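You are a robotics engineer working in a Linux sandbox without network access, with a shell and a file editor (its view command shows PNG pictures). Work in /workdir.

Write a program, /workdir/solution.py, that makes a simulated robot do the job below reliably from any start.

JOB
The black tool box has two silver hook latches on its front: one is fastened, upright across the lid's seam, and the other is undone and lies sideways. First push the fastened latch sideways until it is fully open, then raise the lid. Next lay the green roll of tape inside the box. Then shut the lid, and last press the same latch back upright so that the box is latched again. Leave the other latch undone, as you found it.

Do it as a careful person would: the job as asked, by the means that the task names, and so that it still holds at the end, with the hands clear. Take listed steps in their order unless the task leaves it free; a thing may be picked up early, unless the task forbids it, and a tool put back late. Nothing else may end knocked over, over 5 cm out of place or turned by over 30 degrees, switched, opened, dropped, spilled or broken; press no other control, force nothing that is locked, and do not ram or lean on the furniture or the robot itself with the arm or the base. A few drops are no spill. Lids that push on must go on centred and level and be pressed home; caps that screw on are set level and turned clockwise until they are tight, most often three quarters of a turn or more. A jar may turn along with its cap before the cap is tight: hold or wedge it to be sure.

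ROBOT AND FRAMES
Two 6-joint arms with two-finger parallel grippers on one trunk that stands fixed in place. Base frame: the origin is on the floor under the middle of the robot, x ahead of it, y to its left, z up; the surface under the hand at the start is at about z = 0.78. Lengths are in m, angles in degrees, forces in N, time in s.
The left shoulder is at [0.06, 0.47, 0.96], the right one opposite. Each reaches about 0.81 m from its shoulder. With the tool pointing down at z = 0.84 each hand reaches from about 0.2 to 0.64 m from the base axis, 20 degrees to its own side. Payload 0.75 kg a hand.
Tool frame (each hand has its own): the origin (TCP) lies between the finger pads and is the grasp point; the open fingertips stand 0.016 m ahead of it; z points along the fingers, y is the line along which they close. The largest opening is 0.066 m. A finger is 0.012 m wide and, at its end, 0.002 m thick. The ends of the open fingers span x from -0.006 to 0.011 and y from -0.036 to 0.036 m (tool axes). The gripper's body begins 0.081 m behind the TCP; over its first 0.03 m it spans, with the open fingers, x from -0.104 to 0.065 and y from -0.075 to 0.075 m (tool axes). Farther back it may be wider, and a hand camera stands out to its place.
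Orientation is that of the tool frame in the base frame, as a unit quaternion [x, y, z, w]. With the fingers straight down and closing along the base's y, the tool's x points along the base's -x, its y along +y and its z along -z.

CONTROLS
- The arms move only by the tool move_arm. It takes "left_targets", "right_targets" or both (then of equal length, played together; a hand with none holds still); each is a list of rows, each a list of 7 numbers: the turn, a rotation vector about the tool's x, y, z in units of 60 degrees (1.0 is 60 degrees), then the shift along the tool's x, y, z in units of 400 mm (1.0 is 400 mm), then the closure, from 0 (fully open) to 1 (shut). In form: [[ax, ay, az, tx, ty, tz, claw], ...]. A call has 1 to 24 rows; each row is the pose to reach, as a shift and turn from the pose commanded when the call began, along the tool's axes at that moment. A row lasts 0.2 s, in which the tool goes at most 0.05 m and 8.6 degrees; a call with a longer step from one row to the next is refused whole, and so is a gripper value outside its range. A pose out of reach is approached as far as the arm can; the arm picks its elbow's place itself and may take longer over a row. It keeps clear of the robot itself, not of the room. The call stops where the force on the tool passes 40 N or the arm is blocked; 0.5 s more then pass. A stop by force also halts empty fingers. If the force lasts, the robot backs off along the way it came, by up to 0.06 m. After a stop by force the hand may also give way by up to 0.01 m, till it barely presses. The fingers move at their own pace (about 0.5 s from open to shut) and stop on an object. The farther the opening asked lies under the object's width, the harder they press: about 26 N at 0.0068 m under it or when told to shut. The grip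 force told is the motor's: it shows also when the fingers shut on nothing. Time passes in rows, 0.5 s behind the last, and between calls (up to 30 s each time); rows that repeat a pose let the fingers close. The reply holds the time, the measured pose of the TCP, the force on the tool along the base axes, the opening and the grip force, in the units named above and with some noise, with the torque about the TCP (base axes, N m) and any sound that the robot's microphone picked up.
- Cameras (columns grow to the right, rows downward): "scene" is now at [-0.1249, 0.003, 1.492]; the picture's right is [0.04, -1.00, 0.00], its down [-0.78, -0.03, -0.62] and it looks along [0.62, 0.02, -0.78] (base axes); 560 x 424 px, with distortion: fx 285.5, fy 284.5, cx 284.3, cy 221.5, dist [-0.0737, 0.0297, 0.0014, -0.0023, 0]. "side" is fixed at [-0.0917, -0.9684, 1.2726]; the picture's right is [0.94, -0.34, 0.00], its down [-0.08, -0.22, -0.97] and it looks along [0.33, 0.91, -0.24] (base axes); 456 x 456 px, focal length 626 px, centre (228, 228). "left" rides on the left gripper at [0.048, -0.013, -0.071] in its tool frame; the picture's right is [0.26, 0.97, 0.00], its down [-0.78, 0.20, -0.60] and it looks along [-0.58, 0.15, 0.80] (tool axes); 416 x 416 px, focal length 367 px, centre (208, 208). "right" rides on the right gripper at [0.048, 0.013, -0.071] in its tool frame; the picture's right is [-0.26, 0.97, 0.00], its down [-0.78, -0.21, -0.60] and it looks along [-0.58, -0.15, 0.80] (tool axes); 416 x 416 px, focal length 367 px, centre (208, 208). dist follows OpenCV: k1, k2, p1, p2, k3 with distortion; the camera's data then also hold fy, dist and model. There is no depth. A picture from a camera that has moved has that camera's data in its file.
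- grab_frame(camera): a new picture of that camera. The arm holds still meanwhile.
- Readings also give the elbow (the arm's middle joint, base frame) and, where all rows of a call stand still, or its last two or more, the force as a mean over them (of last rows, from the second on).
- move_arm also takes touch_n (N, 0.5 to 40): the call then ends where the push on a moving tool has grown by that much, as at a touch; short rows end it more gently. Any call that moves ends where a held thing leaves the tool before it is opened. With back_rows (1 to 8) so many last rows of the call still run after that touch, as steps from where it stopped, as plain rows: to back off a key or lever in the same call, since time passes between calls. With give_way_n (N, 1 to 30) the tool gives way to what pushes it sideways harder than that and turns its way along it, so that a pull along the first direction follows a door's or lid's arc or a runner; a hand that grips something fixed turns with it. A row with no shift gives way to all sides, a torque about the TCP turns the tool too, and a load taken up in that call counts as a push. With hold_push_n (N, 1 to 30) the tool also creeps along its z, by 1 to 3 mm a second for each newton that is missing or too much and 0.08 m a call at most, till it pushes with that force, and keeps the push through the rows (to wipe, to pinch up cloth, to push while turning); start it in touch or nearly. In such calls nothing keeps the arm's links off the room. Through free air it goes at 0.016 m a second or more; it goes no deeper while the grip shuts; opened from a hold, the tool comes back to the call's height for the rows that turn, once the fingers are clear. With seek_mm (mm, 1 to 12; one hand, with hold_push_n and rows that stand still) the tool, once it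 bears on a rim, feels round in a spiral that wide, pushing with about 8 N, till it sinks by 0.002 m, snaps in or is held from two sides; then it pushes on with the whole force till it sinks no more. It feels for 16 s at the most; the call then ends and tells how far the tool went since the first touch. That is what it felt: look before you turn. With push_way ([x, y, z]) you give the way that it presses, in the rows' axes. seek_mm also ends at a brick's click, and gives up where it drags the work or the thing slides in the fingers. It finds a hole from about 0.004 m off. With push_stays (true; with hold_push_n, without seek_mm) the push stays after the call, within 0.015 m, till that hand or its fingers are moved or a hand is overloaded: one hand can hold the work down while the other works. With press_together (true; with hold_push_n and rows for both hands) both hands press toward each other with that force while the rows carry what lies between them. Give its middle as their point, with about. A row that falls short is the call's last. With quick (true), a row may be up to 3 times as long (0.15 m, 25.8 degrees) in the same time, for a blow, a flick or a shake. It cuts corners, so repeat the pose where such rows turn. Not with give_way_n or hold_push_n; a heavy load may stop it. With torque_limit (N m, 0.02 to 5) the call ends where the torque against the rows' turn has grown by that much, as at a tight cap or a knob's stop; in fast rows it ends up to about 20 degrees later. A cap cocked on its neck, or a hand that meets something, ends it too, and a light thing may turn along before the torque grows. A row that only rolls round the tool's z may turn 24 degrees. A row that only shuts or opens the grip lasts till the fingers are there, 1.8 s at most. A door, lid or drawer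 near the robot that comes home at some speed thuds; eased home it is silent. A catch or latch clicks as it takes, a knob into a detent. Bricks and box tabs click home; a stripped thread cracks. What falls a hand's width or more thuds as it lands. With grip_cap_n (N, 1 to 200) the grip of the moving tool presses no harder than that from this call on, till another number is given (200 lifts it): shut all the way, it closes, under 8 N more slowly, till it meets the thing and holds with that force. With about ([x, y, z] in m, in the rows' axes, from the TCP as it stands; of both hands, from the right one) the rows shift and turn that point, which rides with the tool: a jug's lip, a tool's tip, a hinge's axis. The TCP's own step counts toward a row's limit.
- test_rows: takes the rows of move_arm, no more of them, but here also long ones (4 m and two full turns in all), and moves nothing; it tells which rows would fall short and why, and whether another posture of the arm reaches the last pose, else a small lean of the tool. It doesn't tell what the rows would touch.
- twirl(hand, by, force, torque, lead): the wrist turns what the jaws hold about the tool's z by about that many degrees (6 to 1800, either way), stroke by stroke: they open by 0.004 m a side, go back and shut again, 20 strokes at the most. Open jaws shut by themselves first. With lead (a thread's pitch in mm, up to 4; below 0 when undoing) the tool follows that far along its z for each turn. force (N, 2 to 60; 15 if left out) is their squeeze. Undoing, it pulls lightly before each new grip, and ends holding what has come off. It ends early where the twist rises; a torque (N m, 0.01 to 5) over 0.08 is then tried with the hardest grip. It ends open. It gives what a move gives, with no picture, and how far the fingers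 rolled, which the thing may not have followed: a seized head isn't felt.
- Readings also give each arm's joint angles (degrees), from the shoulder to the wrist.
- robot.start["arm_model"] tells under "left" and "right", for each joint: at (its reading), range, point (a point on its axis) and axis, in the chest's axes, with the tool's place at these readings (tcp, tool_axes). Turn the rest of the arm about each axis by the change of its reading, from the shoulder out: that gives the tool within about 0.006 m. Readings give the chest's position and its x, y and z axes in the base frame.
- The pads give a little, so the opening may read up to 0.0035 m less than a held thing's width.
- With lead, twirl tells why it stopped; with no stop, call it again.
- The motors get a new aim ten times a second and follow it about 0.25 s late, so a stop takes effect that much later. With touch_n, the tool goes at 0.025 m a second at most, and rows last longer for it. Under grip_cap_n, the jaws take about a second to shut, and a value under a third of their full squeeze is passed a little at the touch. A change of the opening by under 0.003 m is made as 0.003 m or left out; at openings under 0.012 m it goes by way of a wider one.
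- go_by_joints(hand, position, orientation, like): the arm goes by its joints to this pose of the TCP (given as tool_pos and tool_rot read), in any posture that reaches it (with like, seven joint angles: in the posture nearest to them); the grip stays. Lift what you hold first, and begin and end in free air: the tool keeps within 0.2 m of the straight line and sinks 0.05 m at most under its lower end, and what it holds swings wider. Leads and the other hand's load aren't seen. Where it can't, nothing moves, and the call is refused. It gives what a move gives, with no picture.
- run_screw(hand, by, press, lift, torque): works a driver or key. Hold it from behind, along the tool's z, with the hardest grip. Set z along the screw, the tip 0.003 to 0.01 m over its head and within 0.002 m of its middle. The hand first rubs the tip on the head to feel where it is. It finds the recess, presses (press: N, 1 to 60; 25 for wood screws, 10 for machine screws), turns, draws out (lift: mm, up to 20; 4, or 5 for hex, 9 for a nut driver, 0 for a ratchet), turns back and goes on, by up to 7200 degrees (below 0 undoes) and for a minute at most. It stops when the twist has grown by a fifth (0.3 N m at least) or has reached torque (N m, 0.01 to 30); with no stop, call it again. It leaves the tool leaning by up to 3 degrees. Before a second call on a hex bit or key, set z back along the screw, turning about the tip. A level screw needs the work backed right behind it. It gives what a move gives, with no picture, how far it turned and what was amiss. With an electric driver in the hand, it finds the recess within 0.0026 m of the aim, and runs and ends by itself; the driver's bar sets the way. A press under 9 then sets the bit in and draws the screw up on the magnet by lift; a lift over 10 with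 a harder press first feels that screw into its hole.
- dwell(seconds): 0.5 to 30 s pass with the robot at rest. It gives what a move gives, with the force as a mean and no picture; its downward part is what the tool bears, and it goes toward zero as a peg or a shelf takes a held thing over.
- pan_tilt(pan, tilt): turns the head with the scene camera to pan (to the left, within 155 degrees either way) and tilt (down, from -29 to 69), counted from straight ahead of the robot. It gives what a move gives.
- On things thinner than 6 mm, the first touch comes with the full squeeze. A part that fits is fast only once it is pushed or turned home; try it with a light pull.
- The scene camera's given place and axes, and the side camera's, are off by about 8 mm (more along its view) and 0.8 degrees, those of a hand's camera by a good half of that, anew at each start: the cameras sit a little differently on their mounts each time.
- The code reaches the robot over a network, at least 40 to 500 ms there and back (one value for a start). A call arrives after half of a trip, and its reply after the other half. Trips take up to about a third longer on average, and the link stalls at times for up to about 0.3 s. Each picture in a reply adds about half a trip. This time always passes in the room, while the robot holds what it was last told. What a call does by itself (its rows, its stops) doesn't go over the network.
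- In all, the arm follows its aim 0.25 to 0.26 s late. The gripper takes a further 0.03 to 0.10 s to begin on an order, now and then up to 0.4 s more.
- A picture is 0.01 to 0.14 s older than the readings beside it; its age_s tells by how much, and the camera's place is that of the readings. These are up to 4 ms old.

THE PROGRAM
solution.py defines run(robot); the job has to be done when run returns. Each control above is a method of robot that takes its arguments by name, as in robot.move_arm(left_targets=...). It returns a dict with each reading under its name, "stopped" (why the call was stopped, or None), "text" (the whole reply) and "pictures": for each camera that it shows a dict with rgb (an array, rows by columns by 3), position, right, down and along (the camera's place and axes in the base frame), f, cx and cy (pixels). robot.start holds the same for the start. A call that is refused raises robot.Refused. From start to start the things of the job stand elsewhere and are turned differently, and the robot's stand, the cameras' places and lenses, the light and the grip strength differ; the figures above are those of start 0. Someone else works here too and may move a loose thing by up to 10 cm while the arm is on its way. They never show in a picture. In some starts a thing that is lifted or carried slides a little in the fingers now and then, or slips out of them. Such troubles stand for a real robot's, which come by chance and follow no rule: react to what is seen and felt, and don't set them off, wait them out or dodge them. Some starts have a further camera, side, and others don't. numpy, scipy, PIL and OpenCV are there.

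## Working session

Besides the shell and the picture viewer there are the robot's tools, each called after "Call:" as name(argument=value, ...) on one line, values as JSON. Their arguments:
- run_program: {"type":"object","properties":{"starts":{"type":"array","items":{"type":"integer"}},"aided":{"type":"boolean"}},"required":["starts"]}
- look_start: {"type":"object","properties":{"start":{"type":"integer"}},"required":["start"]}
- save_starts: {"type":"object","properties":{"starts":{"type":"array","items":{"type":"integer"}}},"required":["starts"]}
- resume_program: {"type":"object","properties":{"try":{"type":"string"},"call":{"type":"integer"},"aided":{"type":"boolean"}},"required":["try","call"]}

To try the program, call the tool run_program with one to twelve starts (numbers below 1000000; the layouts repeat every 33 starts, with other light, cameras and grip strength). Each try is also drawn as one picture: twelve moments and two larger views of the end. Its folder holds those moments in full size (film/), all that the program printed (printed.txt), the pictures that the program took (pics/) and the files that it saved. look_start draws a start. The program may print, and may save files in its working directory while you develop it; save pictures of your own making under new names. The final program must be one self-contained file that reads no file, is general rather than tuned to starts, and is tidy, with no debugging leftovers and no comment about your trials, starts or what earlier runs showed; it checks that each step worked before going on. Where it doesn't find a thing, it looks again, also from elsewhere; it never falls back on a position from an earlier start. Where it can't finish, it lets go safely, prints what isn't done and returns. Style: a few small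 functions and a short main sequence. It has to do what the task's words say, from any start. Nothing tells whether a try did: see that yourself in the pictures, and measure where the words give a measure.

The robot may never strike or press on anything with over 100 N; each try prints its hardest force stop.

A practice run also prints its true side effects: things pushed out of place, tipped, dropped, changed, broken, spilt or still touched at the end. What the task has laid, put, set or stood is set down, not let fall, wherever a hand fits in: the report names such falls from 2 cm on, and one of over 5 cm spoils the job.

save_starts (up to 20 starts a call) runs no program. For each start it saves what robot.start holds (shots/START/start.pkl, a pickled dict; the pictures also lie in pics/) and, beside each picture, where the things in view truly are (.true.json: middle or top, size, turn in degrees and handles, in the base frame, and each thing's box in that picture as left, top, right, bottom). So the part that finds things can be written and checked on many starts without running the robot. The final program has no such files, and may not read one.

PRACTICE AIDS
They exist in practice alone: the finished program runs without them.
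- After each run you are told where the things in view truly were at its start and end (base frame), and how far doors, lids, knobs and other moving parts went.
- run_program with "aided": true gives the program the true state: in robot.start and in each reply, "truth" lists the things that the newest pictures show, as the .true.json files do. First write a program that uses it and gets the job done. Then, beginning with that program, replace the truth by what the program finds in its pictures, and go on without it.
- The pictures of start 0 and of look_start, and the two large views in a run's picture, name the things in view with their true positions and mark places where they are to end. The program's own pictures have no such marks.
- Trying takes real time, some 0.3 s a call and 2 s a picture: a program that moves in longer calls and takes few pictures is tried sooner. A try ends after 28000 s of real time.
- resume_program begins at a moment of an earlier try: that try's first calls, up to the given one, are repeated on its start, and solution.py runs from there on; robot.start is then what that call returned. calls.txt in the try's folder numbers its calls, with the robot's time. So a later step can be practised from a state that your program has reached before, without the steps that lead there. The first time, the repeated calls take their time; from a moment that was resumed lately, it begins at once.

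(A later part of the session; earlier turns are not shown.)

```bash
cd /workdir && wc -l src/*.py && cat src/a_base.py
```

```text
  303 src/a_base.py
  258 src/b_robot.py
  274 src/c_task.py
   94 src/z_dev.py
  929 total
"""Unlatch the tool box, open it, lay the tape inside, shut it and latch it again."""
import itertools
from contextlib import contextmanager

import cv2
import numpy as np
from numpy.linalg import inv, norm
from scipy.spatial.transform import Rotation


# ---------------------------------------------------------------- geometry

def turn(axis, degrees):
    return Rotation.from_euler(axis, degrees, degrees=True).as_matrix()


def spin(vector):
    return Rotation.from_rotvec(vector).as_matrix()


def rotvec(matrix):
    return Rotation.from_matrix(matrix).as_rotvec()


def pose(rotation=np.eye(3), position=(0, 0, 0)):
    frame = np.eye(4)
    frame[:3, :3], frame[:3, 3] = rotation, position
    return frame


def apply(frame, points):
    return np.asarray(points) @ frame[:3, :3].T + frame[:3, 3]


def nudge(frame, twist):
    """The frame shifted by twist[:3] and turned about its origin by twist[3:]."""
    return pose(spin(twist[3:]) @ frame[:3, :3], frame[:3, 3] + twist[:3])


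def gap(target, frame):
    """The twist that nudges frame onto target."""
    return np.r_[target[:3, 3] - frame[:3, 3], rotvec(target[:3, :3] @ frame[:3, :3].T)]


def tool(point, pitch=0, yaw=0, roll=0, at=(0, 0, 0)):
    """Tool pose with its point `at` on `point`. Pitch 0 points down, 90 ahead."""
    rotation = turn("z", yaw) @ turn("y", -pitch) @ np.diag([-1., 1, -1]) @ turn("z", roll)
    return pose(rotation, np.asarray(point) - rotation @ at)


def raised(frame, height):
    return nudge(frame, np.r_[0, 0, height, 0, 0, 0])


def drawn_back(frame, distance):
    return frame @ pose(position=[0, 0, -distance])


def cuboids(*millimetres):
    return np.array(millimetres, float).reshape(-1, 3, 2) / 1000


# Shapes in the box's frame: origin on the floor under its middle, x to its back, y to the left.
TABLE, BOX_FLOOR, LID_OPEN, LATCH_OPEN = 0.78, 0.784, 105, 90
HINGE = np.array([0.106, 0, 0.904])
PIVOTS = np.array([[-0.108, -0.112, 0.881], [-0.108, 0.112, 0.881]])
BODY = cuboids((-104, 104, -200, 200, 780, 903))
LID = cuboids((-104, 104, -200, 200, 904, 959.5), (-120, -104, -35, 35, 909, 916),
              (-9, 9, -75, 75, 976, 983), (-7, 7, -74, -62, 960, 976), (-7, 7, 62, 74, 960, 976))
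HOOK = cuboids((-2, 2, -12, 6, -6, 6), (-2, 2, -12, -4, 6, 40), (-2, 2, -12, 8, 40, 46),
               (-16, -2, -12, -8, 27, 46))
TAPE_RADIUS, TAPE_CORE, TAPE_HEIGHT = 0.031, 0.0203, 0.019
# The robot's own deck (base frame), and the corners of a finger and of its root (tool frame).
DECK = cuboids((-400, 165, -700, 700, 700, 830))
FINGER = np.array([[-15.2, 3.1, -25.6], [-0.9, -0.7, 16], [9, -0.7, 16], [9, 1.6, 16], [15.3, 14.8, -15.2]]) / 1000
KNUCKLE = np.array([[15, 0, -27], [15, 33, -25], [15, 47, -37], [-16, 0, -26], [-26, 0, -63], [-26, 47, -63],
                    [15, 15, -15]]) / 1000


def lid_frame(degrees):
    rotation = turn("y", degrees)
    return pose(rotation, HINGE - rotation @ HINGE)


def hook_frame(hook, degrees):
    return pose(turn("x", degrees), PIVOTS[hook])


def fingers(points, width):
    """Points of a finger, placed on both fingers at this opening."""
    one = points + [0, 0.52 * width, 0]
    return one, one * [1, -1, 1]


def pieces_along(corners, count):
    """Short pieces (start, end) spread along each side of a polyline."""
    share = (np.arange(count)[:, None, None] + [[1], [1.1]]) / (count + 1)
    return np.concatenate([a + share * (b - a) for a, b in corners])


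def circle_pieces(radius, height, count):
    angles = np.linspace(0, 2 * np.pi, count, endpoint=False)[:, None] + [0, 0.01]
    return np.stack([radius * np.cos(angles), radius * np.sin(angles), height + 0 * angles], -1)


# ---------------------------------------------------------------- pictures

class View:
    """One picture with its camera, and the edges in it."""
    BINS = 12

    def __init__(self, picture):
        self.rgb = picture["rgb"]
        self.height, self.width = self.rgb.shape[:2]
        axes = np.array([picture["right"], picture["down"], picture["along"]]).T
        self.frame = pose(spin(rotvec(axes)), picture["position"])
        self.focal = np.array([picture["f"], picture.get("fy", picture["f"])])
        self.centre = np.array([picture["cx"], picture["cy"]]) - 0.5
        self.dist = np.array(picture.get("dist", [0] * 5), float)
        self.log = np.log(cv2.GaussianBlur(self.rgb.astype(np.float32), (0, 0), 0.8) + 10)
        self.hidden = np.zeros((self.height, self.width), np.uint8)

    def pixels(self, points):
        """Project points given in the camera's frame."""
        x, y = np.moveaxis(points[..., :2] / np.maximum(points[..., 2:], 1e-3), -1, 0)
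        k1, k2, p1, p2, _ = self.dist
        r = np.minimum(x * x + y * y, 4)
        k = 1 + k1 * r + k2 * r * r
        return np.stack([x * k + 2 * p1 * x * y + p2 * (r + 2 * x * x),
                         y * k + 2 * p2 * x * y + p1 * (r + 2 * y * y)], -1) * self.focal + self.centre

    def cells(self, pixels):
        u, v = np.moveaxis(np.rint(pixels).astype(int), -1, 0)
        return v.clip(0, self.height - 1), u.clip(0, self.width - 1)

    def shows(self, pixels):
        v, u = self.cells(pixels)
        inside = (u > 3) & (v > 3) & (u < self.width - 4) & (v < self.height - 4)
        return inside & (self.hidden[v, u] == 0)

    def hide(self, points):
        """Leave out the part of the picture that these points (camera frame) span."""
        hull = cv2.convexHull(np.rint(self.pixels(points)).astype(np.int32))
        cv2.fillPoly(self.hidden, [hull], 1)
        cv2.polylines(self.hidden, [hull], True, 1, 11)

    def line_distances(self):
        """For each direction, every pixel's distance to a straight edge that runs that way."""
        canvas = np.full((self.BINS, self.height, self.width), 255, np.uint8)
        for plane in (self.log.mean(2), self.log[..., 0]):
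            grey = np.clip((plane - np.log(14)) * 86, 0, 255).astype(np.uint8)
            lines = cv2.createLineSegmentDetector().detect(grey)[0]
            for x0, y0, x1, y1 in [] if lines is None else lines.reshape(-1, 4).tolist():
                if np.hypot(x1 - x0, y1 - y0) > 7:
                    low = int(np.floor(np.arctan2(y1 - y0, x1 - x0) / np.pi * self.BINS))
                    for k in (low, low + 1):
                        cv2.line(canvas[k % self.BINS], (round(x0), round(y0)), (round(x1), round(y1)), 0)
        return np.array([cv2.distanceTransform(c, cv2.DIST_L2, 3) for c in canvas])

    def edge_offsets(self, pieces, reach):
        """For each piece: its normal, how far off the nearest clear edge lies, and its clarity."""
        along = pieces[:, 1] - pieces[:, 0]
        along /= norm(along, axis=1)[:, None] + 1e-9
        normal = np.c_[-along[:, 1], along[:, 0]]
        steps = np.arange(-reach - 1, reach + 1.1, 0.5)
        grid = (pieces[:, 0, None, None] + normal[:, None, None] * steps[:, None, None]
                + along[:, None, None] * np.arange(-3, 4)[:, None]).astype(np.float32)
        profile = cv2.remap(self.log, grid.reshape(len(grid), -1, 2), None, cv2.INTER_LINEAR,
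                            borderMode=cv2.BORDER_REPLICATE).reshape(len(grid), -1, 7, 3).mean(2)
        slope = norm(profile[:, 2:] - profile[:, :-2], axis=2) / np.sqrt(3)
        low, mid, high, steps = slope[:, :-2], slope[:, 1:-1], slope[:, 2:], steps[2:-2]
        peak = (mid >= low) & (mid > high)
        best = np.arange(len(grid)), np.argmax(peak * np.sqrt(mid) * np.exp(-(steps / reach) ** 2 / 2), 1)
        shift = peak * (high - low) / np.maximum(2 * mid - low - high, 1e-6) / 4
        return normal, steps[best[1]] + shift[best], (peak * np.clip(mid / 0.02 - 0.6, 0, 1))[best]

    def support(self, pieces):
        """The share of these pieces that lie on an edge of the picture."""
        pieces = pieces[self.shows(pieces[:, 0])]
        if len(pieces) < 12:
            return 0.0
        _, offset, clarity = self.edge_offsets(pieces, 2)
        return float(np.mean(clarity * (np.abs(offset) < 1.5)))

    def greenness(self, pixels):
        red, green, blue = np.moveaxis(self.log[self.cells(pixels)], -1, 0)
        return np.clip((green - np.maximum(red, blue)) / 0.1 - 0.2, 0, 1)

    def green_ring(self, camera, level, step=0.002):
        """Where on this level a green ring of the tape's size lies, if there is one."""
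        grid = np.stack(np.meshgrid(np.arange(0.15, 0.7, step), np.arange(-0.48, 0.48, step), level), -1)[:, :, 0]
        seen = apply(inv(camera), grid)
        pixels = self.pixels(seen)
        shown, greenness = self.shows(pixels) & (seen[..., 2] > 0.03), self.greenness(pixels)
        radius = np.hypot(*np.mgrid[-25:26, -25:26]) * step

        def share(inner, outer, unseen):
            kernel = ((radius >= inner) & (radius < outer)).astype(float)
            return cv2.filter2D(np.where(shown, greenness, unseen), -1, kernel / kernel.sum())
        score = share(0.021, 0.029, 0.3) - share(0, 0.013, 0.2) - share(0.035, 0.048, 0.1)
        return grid.reshape(-1, 3)[score.argmax(), :2] if score.max() > 0.35 else None


def edges_of(cuboid):
    for axis, i, j in itertools.product(range(3), (0, 1), (0, 1)):
        start = cuboid[range(3), np.roll([0, i, j], axis)]
        yield start, np.where(np.arange(3) == axis, cuboid[:, 1], start)


def in_shadow(points, eye, cuboid):
    """Which points does the cuboid hide from the eye?"""
    rays = eye - points
    rays[np.abs(rays) < 1e-9] = 1e-9
    share = ((cuboid + [2e-4, -2e-4]).T[:, None] - points) / rays
    return share.min(0).max(1).clip(0) < share.max(0).min(1).clip(None, 1)


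def visible_pieces(view, frame, shape, obstacles, margin):
    """Short pieces of a shape's edges that the camera sees. Frames lead into the camera's."""
    found = [np.zeros((0, 2, 3))]
    for start, end in (edge for cuboid in shape for edge in edges_of(cuboid)):
        points = np.linspace(start, end, 200)
        seen = apply(frame, points)
        pixels = view.pixels(seen)
        keep = (seen[:, 2] > 0.03) & (pixels > -margin).all(1)
        keep &= (pixels < np.add([view.width, view.height], margin)).all(1)
        run = np.r_[0, np.cumsum(norm(np.diff(pixels[keep], axis=0), axis=1))]
        length = norm(end - start)
        if run[-1] >= 5:
            count = max(1, round(run[-1] / np.clip(view.focal[0] / 30 * (length / 0.1) ** 0.3, 4, 14)))
            points = points[keep][np.searchsorted(run, (np.arange(count) + 0.5) / count * run[-1])]
            found.append(np.stack([points, points + (end - start) / length / 1000], 1))
    pieces = np.concatenate(found)
    for other, solids in obstacles:
        for cuboid in solids:
            points = apply(inv(other) @ frame, pieces[:, 0])
            pieces = pieces[~in_shadow(points, inv(other)[:3, 3], cuboid)]
    return pieces


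# A model is a function (state, margin) -> projection, and a projection a function
# state -> pixels of the edge pieces that were visible when it was made.

def linearise(project, state, free):
    pixels = project(state)
    slopes = np.zeros((len(pixels), 2, len(state)))
    for k in free:
        slopes[..., k] = (project(state + 1e-5 * (np.arange(len(state)) == k)) - pixels)[:, 0] / 1e-5
    return pixels, slopes


def search(view, model, mean, cov, free, rng, count=2500):
    """The likely state whose edges lie best on the picture's lines, by narrowing random trials."""
    distances = view.line_distances()
    root = np.zeros((len(mean), len(free)))
    root[free] = np.linalg.cholesky(cov[np.ix_(free, free)])
    trials, best = 1.15 * rng.standard_normal((2 * count, len(free))), np.zeros(len(free))
    for margin in (60, 60, 60, 15, 15, 15, 15, 15, 15):
        state = mean + root @ best
        pieces, slopes = linearise(model(state, margin), state, free)
        if len(pieces) < 10:
            break
        du, dv = (pieces[:, 1] - pieces[:, 0]).T
        bins = np.rint(np.arctan2(dv, du) / np.pi * view.BINS).astype(int) % view.BINS
        moves = (trials - best) @ (slopes @ root).reshape(-1, len(free)).T
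        pixels = (pieces[:, 0] + moves.reshape(len(trials), -1, 2)).astype(np.float32)
        scale = np.clip(np.median(norm(pixels.std(0), axis=1)) / 3, 2, 14)
        hits = 1 / (1 + (distances[(bins, *view.cells(pixels))] / scale) ** 2)
        score = np.where(view.shows(pixels), hits, 0.4).mean(1) - 0.002 * (trials ** 2).sum(1)
        elite = trials[np.argsort(-score)[:60]]
        best = elite[:5].mean(0)
        jitter = rng.multivariate_normal(0 * best, np.atleast_2d(np.cov(elite.T)), count)
        trials = np.r_[elite, rng.choice(elite, count) + jitter * rng.uniform(0.1, 0.8, (count, 1))]
    return mean + root @ best


def refine(view, model, state, mean, cov, free, noise):
    """Pull the model onto the nearest edges. Gives the state and its covariance."""
    for reach in (6, 4, 3, 2.5, 2, 2):
        pieces, slopes = linearise(model(state, 0), state, free)
        keep = view.shows(pieces[:, 0])
        if keep.sum() < 25:
            return mean, cov
        normal, offset, clarity = view.edge_offsets(pieces[keep], reach)
        rows, step = np.einsum("mi,mik->mk", normal, slopes[keep]), 0 * state
        for _ in range(4):
            weight = clarity / (1 + ((offset - rows @ step) / reach * 2) ** 2) / noise ** 2
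            sharper = inv(inv(cov) + rows.T @ (rows * weight[:, None]))
            step = sharper @ (rows.T @ (weight * offset) + inv(cov) @ (mean - state))
        state = state + step
    return state, (sharper + sharper.T) / 2


def fit(view, model, priors, free, enough, proof=None, noise=3.0):
    """The best (match, state, cov) of a few searches from each prior; one that is good enough ends them."""
    rng, results = np.random.default_rng(0), []
    for mean, cov in (priors * 3)[:max(3, len(priors))]:
        state, cov = refine(view, model, search(view, model, mean, cov, free, rng), mean, cov, free, noise)
        match = view.support(model(state, 0)(state))
        results.append((min(match, proof(state)) if proof else match, state, cov))
        if results[-1][0] >= enough:
            break
    return max(results, key=lambda result: result[0])
```

```bash
cd /workdir && cat src/b_robot.py
```

```text
# ---------------------------------------------------------------- arms

class Failed(Exception):
    """A step that could not be done."""


def require(condition, complaint):
    if not condition:
        raise Failed(complaint)


class Hand:
    """One arm. Its moves are given as true poses: they allow for the joints' errors and friction."""
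    JOINTS = [0, 1, 3, 4, 5, 6]
    # Friction: a joint turns only once its command leads it by this much, besides its sag.
    PLAY = np.radians([0.18, 0.9, 0.42, 0.2, 0.3, 0.2])

    def __init__(self, robot, side):
        self.robot, self.side = robot, side
        model = robot.start["arm_model"][side]
        chest = pose(np.transpose(robot.start["chest axes"]), robot.start["chest position"])
        self.axes = np.array(model["axis"])[self.JOINTS] @ chest[:3, :3].T
        self.points = apply(chest, model["point"])[self.JOINTS]
        self.rest = chest @ pose(spin(rotvec(np.transpose(model["tool_axes"]))), model["tcp"])
        self.rest_joints = np.radians(model["at"])[self.JOINTS]
        self.limits = np.radians(model["range"])[self.JOINTS].T
        s = 1 if side == "left" else -1
        self.nominal_mount = pose(spin(rotvec([[0.2561 * s, -0.7757, -0.5768], [0.9666, 0.2053 * s, 0.153 * s],
                                               [0, -0.5968, 0.8024]])), [0.048, -0.0128 * s, -0.0703])
        self.mount, self.errors, self.closure, self.load = self.nominal_mount, np.zeros(6), 0.0, []
        self.read(robot.start)
        self.aim, self.sag = self.reading, np.zeros(6)

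    def read(self, reply):
        self.reading = pose(Rotation.from_quat(reply[self.side + "_tool_rot"]).as_matrix(),
                            reply[self.side + "_tool_pos"])
        self.joints = self.solve(self.reading, np.radians(reply[self.side + "_joint angles"])[self.JOINTS])
        self.width = reply[self.side + "_grip_width"]
        self.force = np.array(reply[self.side + "_wrist_force"])

    def chain(self, joints):
        """The tool's pose at these joint angles, and the twist that each joint gives it."""
        frame, lines = np.eye(4), []
        for axis, point, rotation in zip(self.axes, self.points,
                                         spin(self.axes * (joints - self.rest_joints)[:, None])):
            lines.append((frame[:3, :3] @ axis, apply(frame, point)))
            frame = frame @ pose(rotation, point - rotation @ point)
        frame = frame @ self.rest
        axes, points = np.swapaxes(lines, 0, 1)
        return frame, np.c_[np.cross(axes, frame[:3, 3] - points), axes].T

    def solve(self, target, joints, errors=0):
        """Joint readings near the given ones that bring the tool as close to target as it gets."""
        weights, (low, high) = np.array([1, 1, 1, 0.2, 0.2, 0.2]), self.limits
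        for _ in range(60):
            frame, twists = self.chain(joints + errors)
            rows, short = twists * weights[:, None], gap(target, frame) * weights
            rows[:, np.where(short @ rows > 0, joints >= high, joints <= low)] = 0
            step = np.linalg.solve(rows.T @ rows + (1e-5 + 0.1 * norm(short)) * np.eye(6), short @ rows)
            joints = np.clip(joints + step / max(1, norm(step) / 0.3), low, high)
            if norm(step) < 1e-5:
                break
        return joints

    def reaches(self, target):
        nearest = self.chain(self.solve(target, self.joints, self.errors) + self.errors)[0]
        return norm(gap(target, nearest)[:3]) < 0.01

    @property
    def frame(self):
        return self.chain(self.joints + self.errors)[0]

    @property
    def holds_tape(self):
        return self.closure > 0.1 and self.width > 1.7 * TAPE_RADIUS

    def set_opening(self, width):
        closure = float(np.clip(1 - width / 0.066, 0, 1))
        if closure != self.closure:
            self.closure, self.load = closure, []
            self.play([self.aim] * 3)

    def play(self, aims):
        """Command these poses, one a row."""
        for first in range(0, len(aims), 24):
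            steps = [inv(self.aim) @ aim for aim in aims[first:first + 24]]
            rows = [[*np.degrees(rotvec(s[:3, :3])) / 60, *s[:3, 3] / 0.4, self.closure] for s in steps]
            reply = self.robot.move_arm(**{self.side + "_targets": np.array(rows).tolist()})
            self.read(reply)
            if reply["stopped"]:
                self.aim, self.sag = self.reading, np.zeros(6)
                raise Failed(f"the {self.side} arm was stopped ({reply['stopped']})")
            self.aim = self.aim @ steps[-1]

    def lead(self):
        return self.solve(self.aim, self.joints) - self.joints

    def follow(self, *targets, pace=0.03):
        """Go through the targets in straight lines, by at most `pace` a row."""
        joints, turned_at, way, lead, aims = self.joints, self.joints, np.zeros(6), self.lead(), [self.aim]
        for target in subdivide([self.frame, *targets], pace)[1:]:
            wanted = self.solve(target, joints, self.errors)
            moves = np.abs(wanted - joints) > np.radians(0.06)
            turned_at = np.where(moves & (way * (wanted - joints) <= 0), joints, turned_at)
            way, joints = np.where(moves, np.sign(wanted - joints), way), np.where(moves, wanted, joints)
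            lead = np.where(way, self.sag + way * self.PLAY, lead)
            aims.append(self.chain(np.clip(wanted + lead, *self.limits))[0])
        self.play(subdivide(aims, 0.045)[1:] + aims[-1:])
        lead, turned = self.lead(), way * (self.joints - turned_at) > np.radians(0.15)
        self.sag = np.where(turned, lead - way * self.PLAY, self.sag.clip(lead - self.PLAY, lead + self.PLAY))

    def settle(self, target, within=0.0015, pace=0.02):
        """Go to target and work off what the arm falls short."""
        for _ in range(4):
            self.follow(target, pace=pace)
            short = norm(gap(target, self.frame)[:3])
            if short < within:
                return
        require(short < within + 0.008, f"the {self.side} hand does not get there")


def subdivide(frames, pace):
    """The same path in steps of at most `pace` metres, and of a turn in keeping with that."""
    path = frames[:1]
    for start, end in zip(frames, frames[1:]):
        twist = gap(end, start)
        count = int(max(norm(twist[:3]) / pace, norm(twist[3:]) / min(5 * pace, 0.14))) + 1
        path += [nudge(start, twist * k / count) for k in range(1, count + 1)]
    return path


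# ---------------------------------------------------------------- what is known

class World:
    """A Gaussian estimate of the box, its moving parts, the tape and the errors of cameras and joints."""
    BOX, LID, HOOKS, TAPE = [0, 1, 2], 3, [4, 5], [6, 7]
    ERRORS = {"scene": [*range(8, 14)], "left": [*range(14, 20)], "right": [*range(20, 26)]}

    def __init__(self, robot):
        self.robot = robot
        self.hands = {side: Hand(robot, side) for side in ("left", "right")}
        self.left, self.right = self.hands.values()
        self.state = np.r_[0.37, 0.14, 0, 0, 0, LATCH_OPEN, np.zeros(20)]
        self.cov = np.diag(np.r_[0.05, 0.07, 10, [0.1] * 5, 0.004, 0.004, 0.008, [0.012] * 3, [0.023] * 12] ** 2)
        self.latch = None

    def box(self, state=None):
        x, y, yaw = (self.state if state is None else state)[self.BOX]
        return pose(turn("z", yaw), [x, y, 0])

    def supposing(self, part, value, spread):
        """The estimate with one part forgotten, and taken to be at about this value."""
        state, cov = self.state.copy(), self.cov.copy()
        cov[part], cov[:, part] = 0, 0
        state[part], cov[part, part] = value, spread ** 2
        return state, cov

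    def expect(self, part, value, spread):
        self.state, self.cov = self.supposing(part, value, spread)

    def loosen(self, part, spread):
        self.cov[part, part] += np.square(spread)

    def snap(self, camera):
        """A new picture, which knows where its camera truly is in a given state."""
        view, errors = View(self.robot.grab_frame(camera=camera)["pictures"][camera]), self.ERRORS[camera]
        view.errors = errors
        if camera == "scene":
            view.camera = lambda state: view.frame @ nudge(np.eye(4), state[errors])
            return view
        hand = self.hands[camera]
        joints = hand.solve(view.frame @ inv(hand.nominal_mount), hand.joints)
        view.camera = lambda state: hand.chain(joints + state[errors])[0] @ hand.mount
        for outline in (*fingers(FINGER, hand.width), *fingers(KNUCKLE, hand.width), *hand.load):
            view.hide(apply(inv(hand.mount), outline))
        self.loosen(errors, 0.006)
        return view

    def box_model(self, view, only=None):
        def parts(state):
            eye = inv(view.camera(state))
            box = eye @ self.box(state)
            return {"deck": (eye, DECK), "body": (box, BODY), self.LID: (box @ lid_frame(state[self.LID]), LID),
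                    **{part: (box @ hook_frame(k, state[part]), HOOK) for k, part in enumerate(self.HOOKS)}}

        def projection(state, margin):
            solids = parts(state)
            pieces = {part: visible_pieces(view, *solids[part], solids.values(), margin)
                      for part in only or ["body", self.LID, *self.HOOKS]}
            return lambda state: view.pixels(np.concatenate(
                [apply(frame, pieces[part]) for part, (frame, _) in parts(state).items() if part in pieces]))
        return projection

    def tape_model(self, view):
        def projection(state, _):
            foot = circle_pieces(TAPE_RADIUS, 0, 60)
            toward = view.camera(state)[:2, 3] - state[self.TAPE] - foot[:, 0, :2]
            pieces = np.concatenate([circle_pieces(TAPE_RADIUS, TAPE_HEIGHT, 60),
                                     circle_pieces(TAPE_CORE, TAPE_HEIGHT, 40),
                                     foot[(toward * foot[:, 0, :2]).sum(1) > 0.0005]])
            return lambda state: view.pixels(apply(inv(view.camera(state)), pieces + [*state[self.TAPE], TABLE]))
        return projection

    def learn(self, view, model, parts, priors, proof=None, least=0.62):
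        """Fit a model to a picture. Tells whether it matched; a poor match is not taken up."""
        match, state, cov = fit(view, model, priors, parts + view.errors, least + 0.15, proof)
        if match >= least:
            self.state, self.cov = state, cov
            for side, hand in self.hands.items():
                hand.errors = state[self.ERRORS[side]]
        return match >= least

    def see_box(self, camera, lids=()):
        """Look at the box, whose lid may be at any of the given angles."""
        view = self.snap(camera)
        priors = [self.supposing(self.LID, lid, 2.5) for lid in lids] or [(self.state, self.cov)]
        return self.learn(view, self.box_model(view), [*self.BOX, self.LID], priors)

    def see_latch(self, hook, expected):
        """Look at the box from the left hand, and measure this latch's angle."""
        view, part = self.snap("left"), self.HOOKS[hook]
        priors = [self.supposing(part, angle, 7) for angle in (expected, *np.linspace(0, LATCH_OPEN, 6))]
        require(self.learn(view, self.box_model(view), [*self.BOX, part], priors,
                           lambda state: view.support(self.box_model(view, [part])(state, 0)(state))),
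                "the latch is not to be seen")
        return self.state[part]

    def see_tape(self, camera):
        """Look for the tape by its colour. From a hand, its outline also tells how far off it is."""
        def green_share(state):
            ring = circle_pieces(0.025, TABLE + TAPE_HEIGHT, 30)[:, 0] + [*state[self.TAPE], 0]
            return view.greenness(view.pixels(apply(inv(view.camera(state)), ring))).mean() + 0.2
        view = self.snap(camera)
        spot = view.green_ring(view.camera(self.state), TABLE + TAPE_HEIGHT)
        priors = [] if spot is None else [self.supposing(self.TAPE, spot, 0.012)]
        if camera != "scene":
            return self.learn(view, self.tape_model(view), self.TAPE, [(self.state, self.cov), *priors], green_share)
        if priors:
            self.state, self.cov = priors[0]
        return bool(priors)


def calibrate(hand, picture):
    """Find how the hand's camera sits on its mount from the outlines of the fingers."""
    view = View(picture)
    pieces = np.concatenate([pieces_along([(o[0], o[1]), (o[3], o[4])], 18) for o in fingers(FINGER, hand.width)]
                            + [pieces_along([(o[1], o[2])], 8) for o in fingers(FINGER, hand.width)])

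    def mount(state):
        return hand.nominal_mount @ nudge(np.eye(4), state)

    def project(state):
        return view.pixels(apply(inv(mount(state)), pieces))
    prior = np.r_[0, 0.0006, -0.004, 0, 0, 0], np.diag(np.r_[0.0025, 0.0025, 0.0055, [0.008] * 3] ** 2)
    match, state, _ = fit(view, lambda *_: project, [prior], [*range(6)], 0.9, noise=1.5)
    return match, mount(state)
```

```bash
cd /workdir && cat src/c_task.py; cat src/z_dev.py; cat mk.sh notes.sh
```

```text
# ---------------------------------------------------------------- getting about

PARK = {"left": tool([0.25, 0.36, 1.12]), "right": tool([0.25, -0.33, 1.08])}
CLEAR, HOLD_FORCE = 1.06, 20
# The two corners of a fingertip (tool frame); the heel is the lower one when the hand leans.
TOE, HEEL = np.array([-0.0009, 0, 0.016]), np.array([0.009, 0, 0.016])


def above(frame):
    """The same pose, at a height that is clear of the box."""
    return raised(frame, max(0, CLEAR - frame[2, 3]))


@contextmanager
def at_work(hand, back=0.0):
    """However the work ends: back off along the fingers, rise clear of the box and park, open."""
    sag = hand.sag
    try:
        yield hand
    finally:
        hand.sag, free = sag, drawn_back(hand.frame, back)
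        hand.follow(free, above(free), pace=0.02)
        hand.follow(PARK[hand.side], pace=0.04)
        if not hand.holds_tape:
            hand.set_opening(0.066)


def prepare(world):
    """Park the hands, and set each one's camera by its fingers."""
    for side, hand in world.hands.items():
        found = [calibrate(hand, world.robot.start["pictures"][side])]
        hand.follow(PARK[side], pace=0.04)
        if found[0][0] < 0.9:
            found.append(calibrate(hand, world.robot.grab_frame(camera=side)["pictures"][side]))
        hand.mount = max(found, key=lambda result: result[0])[1]


def survey(world):
    """See from the head where the box stands and whether it is open."""
    world.loosen(world.BOX, [0.04, 0.04, 6])
    for pan, tilt in ((5, 52), (20, 46), (-10, 58)):
        world.robot.pan_tilt(pan=pan, tilt=tilt)
        if world.see_box("scene", sorted((0, LID_OPEN), key=lambda lid: abs(lid - world.state[world.LID]))):
            return
    raise Failed("the box is not to be seen")


# ---------------------------------------------------------------- the latch

def face_latch(world, hook):
    """Bring the left hand before a latch and measure its angle."""
    target = world.box() @ tool(PIVOTS[hook] + [-0.13, 0.02, 0.1], 20, -10)
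    world.left.follow(above(target), target, pace=0.04)
    return world.see_latch(hook, world.state[world.HOOKS[hook]])


def find_fastened_latch(world):
    with at_work(world.left):
        world.latch = next((hook for hook in (0, 1) if face_latch(world, hook) < LATCH_OPEN / 2), None)
    require(world.latch is not None, "no latch is fastened")


@contextmanager
def box_held(world):
    """Press on the lid with the right hand: the box is so light that it would slide before the latch turns."""
    def on_lid(offset, pitch):
        return world.box() @ tool(np.add([0.025, -0.165, LID[0, 2, 1]], offset), pitch, 75, at=HEEL)
    with at_work(world.right) as right:
        right.follow(on_lid([-0.03, -0.09, 0.1], 15), pace=0.04)
        require(world.see_box("right"), "the box is not where it was")
        right.set_opening(0)
        right.follow(on_lid([0, 0, 0.03], 30))
        right.follow(on_lid([0, 0, -0.002], 30), pace=0.01)
        for _ in range(6):
            if right.force[2] < HOLD_FORCE:
                right.follow(on_lid([-0.001, -0.002, -0.008], 30), pace=0.004)
        require(right.force[2] > HOLD_FORCE / 2, "the right hand does not bear on the lid")
        yield


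def latch_pose(world, degrees, way, off=0.0):
    """A fingertip of the open left hand on the latch's tab, on the side from which it turns this way."""
    if way > 0:
        # At first the finger keeps in front of the pin that the hook catches.
        shift = [-np.interp(degrees, [15, 45], [0.0095, 0.005]) - off, 0, 0.0065]
        point, pitch, yaw = turn("x", degrees) @ [0, -0.008, 0.038] + shift, 45, -10
    else:
        shift = [-0.004 - off, 0, -0.013 * np.sin(np.radians(degrees))]
        point, pitch, yaw = turn("x", degrees) @ [0, -0.012, 0.038] + shift, 55, 5
    return world.box() @ tool(PIVOTS[world.latch] + point, pitch, yaw, at=TOE + [0, 0.0335 * way, 0])


def swing_latch(world, goal):
    """Push the latch round to the goal in short strokes, measuring it after each."""
    def measure(expected):
        world.loosen(world.BOX, [0.002, 0.003, 0.6])
        return world.see_latch(world.latch, np.clip(expected, 0, LATCH_OPEN))
    way = 1 if goal else -1
    with box_held(world), at_work(world.left, back=0.04) as left:
        angle = face_latch(world, world.latch)
        finger = angle - 16 * way
        for off in (0.03, 0):
            left.settle(latch_pose(world, finger, way, off))
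            angle = measure(angle)
        for _ in range(8):
            left_to_go = way * (goal - angle)
            if left_to_go < 2.5:
                break
            stroke = np.linspace(finger, angle + way * min(left_to_go + 6, 34), 7)
            left.follow(*[latch_pose(world, degrees, way) for degrees in stroke[1:]], pace=0.005)
            finger, angle = stroke[-1], measure(stroke[-1])
        left.follow(latch_pose(world, angle - 14 * way, way), pace=0.005)
        left.follow(latch_pose(world, angle - 14 * way, way, 0.02), pace=0.01)
        require(abs(measure(angle) - goal) < 4, "the latch has not come round")


# ---------------------------------------------------------------- the lid

CAGE = 0.03


def lip_pose(world, degrees, way):
    """The left hand with the lid's lip loose between its fingers, so that the lid can fall neither way.

    To keep within reach, the hand turns less than the lid. The finger that drives the lid stays close
    to its wall: the lower one on the way up, the upper one on the way down.
    """
    swerve, rise = np.interp(degrees, [0, 80], [15, 34]), np.interp(degrees, [0, 72, LID_OPEN], [-5, 3, 45])
    rotation = turn("y", -rise) @ tool([0, 0, 0], 90, -swerve, 90)[:3, :3]
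    height = -0.006 if way > 0 else np.interp(rise, [3, 45], [0.023, 0.027])
    tip = np.array([LID[0, 0, 0] - 0.005, 0, LID[0, 2, 0] + height]) - rotation @ (HEEL - [0, way * CAGE / 2, 0])
    return world.box() @ lid_frame(degrees) @ pose(rotation, tip)


def swing_lid(world, goal):
    """Ease the lid up or down to the goal."""
    start, way = world.state[world.LID], 1 if goal else -1
    if abs(start - goal) < 6:
        return
    with at_work(world.left, back=0.05) as left:
        left.follow(above(drawn_back(lip_pose(world, start, way), 0.055)), pace=0.04)
        for distance in (0.055, 0.028):
            left.settle(drawn_back(lip_pose(world, start, way), distance), within=0.003)
            require(world.see_box("left"), "the lid is not where it was")
        left.set_opening(CAGE)
        left.settle(lip_pose(world, start, way), pace=0.008)
        for stage in np.linspace(start, goal, 25)[1:].reshape(4, -1):
            left.follow(*[lip_pose(world, degrees, way) for degrees in stage], pace=0.01)
            world.loosen(world.BOX, [0.001, 0.001, 0.3])
            world.see_box("left", [stage[-1]])
    survey(world)
    require(abs(world.state[world.LID] - goal) < 6, "the lid has not followed")


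# ---------------------------------------------------------------- the tape

LEAN, GRIP_HEIGHT = 36, 0.004


def tape_pose(world, spot, level, behind=0.0, lean=LEAN):
    """The right hand, pointing along the box, round a tape that lies at this spot, or some way behind it."""
    yaw = world.state[world.BOX[2]] + 90
    return tool(np.r_[spot, level + GRIP_HEIGHT] + turn("z", yaw) @ [0.003 - behind, 0, 0], lean, yaw, at=HEEL)


def in_box(world, spot):
    return (np.abs(apply(inv(world.box()), [*spot, 0])[:2]) < BODY[0, :2, 1]).all()


def berth(world):
    """Where the tape is to lie: as near the right arm as leaves room for the hand."""
    return apply(world.box(), [-0.01, -0.056, 0])[:2]


def find_tape(world):
    """Look for the tape from the head, then from the right hand, over the table and into the box."""
    if world.see_tape("scene"):
        return
    for spot in ([0.33, -0.2], [0.47, -0.15], berth(world)):
        world.right.follow(tape_pose(world, spot, TABLE + 0.22, 0.14, 5), pace=0.04)
        if world.see_tape("right"):
            return
    raise Failed("the tape is not to be seen")


def pick_tape(world):
    """Close in on the tape, looking again at each stage in case it has been moved, and grip it."""
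    def target(height, behind, lean=LEAN):
        return tape_pose(world, world.state[world.TAPE], TABLE + height, behind, lean)
    right = world.right
    right.follow(above(target(0.15, 0.1, 5)), target(0.15, 0.1, 5), pace=0.04)
    require(world.see_tape("right"), "the tape is not where it was")
    for height, behind in ((0.05, 0.07), (0.008, 0.042)):
        right.settle(target(height, behind), within=0.002)
        before = world.state[world.TAPE]
        require(world.see_tape("right") and norm(world.state[world.TAPE] - before) < 0.02, "the tape has been moved")
    right.settle(target(0, 0.028), within=0.001)
    right.follow(target(0, 0), pace=0.004)
    right.set_opening(0.045)
    require(right.holds_tape, "the fingers have missed the tape")
    outline = np.concatenate([circle_pieces(0.036, TABLE + height, 16)[:, 0] for height in (-0.002, 0.023)])
    right.load = [apply(inv(right.frame), outline + [*world.state[world.TAPE], 0])]


def lay_in_box(world):
    """Carry the tape over the box's right wall and set it down on the floor."""
    def target(height, behind=0.0, lean=LEAN):
        return tape_pose(world, berth(world), BOX_FLOOR + height, behind, lean)
    right = world.right
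    right.follow(raised(right.frame, 0.17), pace=0.02)
    right.follow(target(0.2, 0.27, 10))
    world.loosen(world.BOX, [0.003, 0.003, 0.6])
    require(world.see_box("right"), "the box is not where it was")
    require(right.reaches(target(0)), "the box is out of reach")
    right.follow(target(0.15, 0.12), target(0.11, 0.04), pace=0.02)
    right.settle(target(0.09, 0.03), within=0.002)
    right.follow(target(0.04), target(0.02), pace=0.008)
    right.follow(target(-0.003), pace=0.004)
    require(right.holds_tape, "the tape has slipped")
    right.set_opening(0.066)
    right.follow(target(0.04), target(0.09, 0.03), target(0.16, 0.09), pace=0.01)


def stow_tape(world):
    """Lay the tape in the box and see that it lies there. Failing that, put it back."""
    with at_work(world.right) as right:
        find_tape(world)
        if in_box(world, world.state[world.TAPE]):
            return
        pick_tape(world)
        grip = right.frame
        try:
            lay_in_box(world)
        finally:
            if right.holds_tape:
                right.follow(above(right.frame), above(grip), pace=0.02)
                right.follow(grip, pace=0.008)
                right.set_opening(0.066)
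        world.expect(world.TAPE, berth(world), 0.01)
        right.follow(tape_pose(world, berth(world), TABLE + 0.2, 0.15, 5))
        require(world.see_tape("right") and in_box(world, world.state[world.TAPE]), "the tape is not in the box")


# ---------------------------------------------------------------- the job

def attempt(world, step, *arguments, tries=4):
    """Do a step; after a failure, look the place over and try it again."""
    for tried in range(1, tries + 1):
        try:
            survey(world)
            return step(world, *arguments)
        except Failed as complaint:
            print(f"{step.__name__}, try {tried}: {complaint}")
    raise Failed("giving up")


def run(robot):
    world = World(robot)
    steps = [("find the fastened latch", find_fastened_latch),
             ("open the latch", swing_latch, LATCH_OPEN),
             ("raise the lid", swing_lid, LID_OPEN),
             ("lay the tape in the box", stow_tape),
             ("shut the lid", swing_lid, 0),
             ("fasten the latch", swing_latch, 0)]
    try:
        prepare(world)
        while steps:
            attempt(world, *steps[0][1:])
            steps.pop(0)
        print("Done: the tape is in the box, and the box is shut and latched.")
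    except (Failed, robot.Refused) as complaint:
        print(f"Stopped ({complaint}). Not done:", ", ".join(step[0] for step in steps))


# ---------------------------------------------------------------- dev harness
import pickle, time, base64, sys
np.set_printoptions(precision=1, suppress=True, linewidth=200)
TRUTH, LOG, MOVES, CHECK, NOTES = {}, [], [], {}, []
def say(*a):
    NOTES.append(' '.join(str(x) for x in a))
class Spy:
    def __init__(s, robot):
        s.r = robot; s.start = robot.start; s.Refused = robot.Refused; s.n = 0; s.note(robot.start); s.last=robot.start
    def note(s, r):
        for t in r.get('truth') or []: TRUTH[t['name']] = t
    def __getattr__(s, name):
        def call(**kw):
            r = getattr(s.r, name)(**kw); s.note(r); s.n += 1
            if name != 'grab_frame' and 'time' in r: s.last = r
            odd = [l for l in r['text'].split('\n') if not l.startswith(('time', 'left_', 'right_', 'chest', 'head', 'left joints', 'right joints'))]
            if odd and name not in ('grab_frame',): print('   !!', s.n, name, odd); say('   !!', s.n, name, odd)
            return r
        return call
def tru():
    g = lambda n: TRUTH.get(n, {})
    return 'T h %s l %s b %s %s t %s %s' % (g('right tool box hook').get('now'), g('tool box lid').get('now'), g('tool box').get('centre',[0,0])[:2], g('tool box').get('yaw'), g('insulating tape').get('centre'), g('insulating tape').get('tilt'))
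def where():
    f = sys._getframe(2)
    while f and f.f_code.co_name in ('follow', 'settle', 'play', 'dfollow', 'dlearn', 'see_box', 'see_tape', 'see_latch', 'dlatch', 'measure', 'dtape'): f = f.f_back
    return f.f_code.co_name[:12] if f else ''
def draw(view, model, state, name, k=2):
    uv = model(state, 0)(state)[:, 0]
    im = cv2.resize((255 * (view.rgb[..., ::-1] / 255.) ** .6).astype(np.uint8), None, fx=k, fy=k, interpolation=cv2.INTER_CUBIC)
    for (u, v), ok in zip(uv, view.shows(uv)):
        if ok: cv2.circle(im, (int((u + .5) * k), int((v + .5) * k)), 1, (0, 255, 0), -1)
    cv2.imwrite(name, im)
_snap, _learn, _fit, _latch, _tape = World.snap, World.learn, fit, World.see_latch, World.see_tape
LAST = []
def fit(*a, **k):
    LAST[:] = _fit(*a, **k); return tuple(LAST)
def snap(s, camera):
    cov = s.cov.copy(); v = _snap(s, camera); v.n = s.robot.n; v.name = camera; s_view[:] = [v]
    LOG.append(dict(n=v.n, camera=camera, state=s.state.copy(), cov=cov, truth=dict(TRUTH), picture=v.picture, where=where(),
                    hands={k: dict(joints=h.joints, mount=h.mount, width=h.width, closure=h.closure, load=h.load) for k, h in s.hands.items()}))
    return v
s_view = []
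def dlearn(s, view, model, *a, **k):
    before = {k: h.frame for k, h in s.hands.items()}; b0 = s.box(); t = time.time()
    m = _learn(s, view, model, *a, **k)
    d = gap(inv(s.box()) @ s.hands[view.name].frame, inv(b0) @ before[view.name])[:3] * 1000 if view.name in before else ''
    say('  look', view.n, where(), view.name, 'match %.2f' % LAST[0], '' if m else 'REJECTED', 'shift', d, s.state[3:4], s.state[:3] * [1000, 1000, 1], s.state[6:8] * 1000, '%.1fs' % (time.time() - t), tru())
    draw(view, model, LAST[1], 'fit_%03d.jpg' % view.n); LOG[-1].update(after=LAST[1].copy(), match=LAST[0])
    return m
def dlatch(s, hook, e):
    a = _latch(s, hook, e); say('     latch %.1f' % a, TRUTH.get('right tool box hook', {}).get('now')); LOG[-1]['latch'] = a
    return a
def dtape(s, camera):
    a = _tape(s, camera); say('     tape', s.robot.n, camera, a, s.state[6:8] * 1000, tru()); return a
World.snap, World.learn, World.see_latch, World.see_tape = snap, dlearn, dlatch, dtape
_follow = Hand.follow
def dfollow(s, *t, **k):
    q0 = s.joints.copy()
    try: _follow(s, *t, **k)
    finally:
        MOVES.append(dict(n=s.robot.n, side=s.side, q0=q0, q=s.joints.copy(), lead=s.lead(), F=s.force, err=gap(s.frame, t[-1]), sag=s.sag.copy()))
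        say('move', s.robot.n, where(), s.side, 'err', gap(s.frame, t[-1])[:3] * 1000, 'F', s.force, 'w %.1f' % (s.width * 1000), 'lead', np.degrees(s.lead()), tru())
Hand.follow = dfollow
_vi = View.__init__
def vi(s, picture): _vi(s, picture); s.picture = picture
View.__init__ = vi
def checkpoint(world, name):
    d = {k: v for k, v in world.__dict__.items() if k not in ('robot', 'hands', 'left', 'right')}
    CHECK[name] = pickle.loads(pickle.dumps((world.robot.n, d, {s: {k: v for k, v in h.__dict__.items() if k != 'robot'} for s, h in world.hands.items()}, dict(TRUTH))))
    say('CHECKPOINT', name, world.robot.n)
def restored(robot):
    n, d, hands, t = pickle.loads(base64.b64decode(SAVED)); w = World.__new__(World); w.__dict__.update(d); w.robot = robot; robot.n = n; w.hands = {}; TRUTH.update(t)
    for s, hd in hands.items():
        h = w.hands[s] = Hand.__new__(Hand); h.__dict__.update(hd); h.robot = robot
    w.left, w.right = w.hands.values()
    return w
_attempt, COUNT = attempt, [0]
def attempt(world, *a, **k):
    COUNT[0] += 1
    if COUNT[0] < globals().get('FIRST', 0): return
    checkpoint(world, str(COUNT[0])); return _attempt(world, *a, **k)
_run = run
def run(robot):
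    global World, prepare
    spy = Spy(robot); W = World
    if 'SAVED' in globals():
        w = restored(spy); World = type('W', (W,), {'__new__': lambda c, r: w}); prepare = lambda w: None
    try: _run(spy)
    finally:
        pickle.dump(dict(start={k: v for k, v in robot.start.items() if k != 'pictures'}, log=LOG, moves=MOVES), open('log.pkl', 'wb'))
        pickle.dump(CHECK, open('check.pkl', 'wb')); open('notes.txt', 'w').write('\n'.join(NOTES) + '\n')
        print('calls', spy.n, 'time', spy.last['time'], 'low matches', [(e['n'], round(e['match'], 2)) for e in LOG if e.get('match', 1) < 0.72])
#!/bin/sh
cat src/a_base.py src/b_robot.py src/c_task.py "$@" src/z_dev.py > solution.py
#!/bin/sh
# notes.sh RUN [from-call] : compact notes
cut -c1-260 runs/$1/notes.txt | sed 's/lead \[[^]]*\]//; s/\[0\. 0\.\] //' | awk -v a=${2:-0} -v b=${3:-9999} '($1=="move"||$1=="look"||$1=="!!"){n=$2} n>=a&&n<=b'
```

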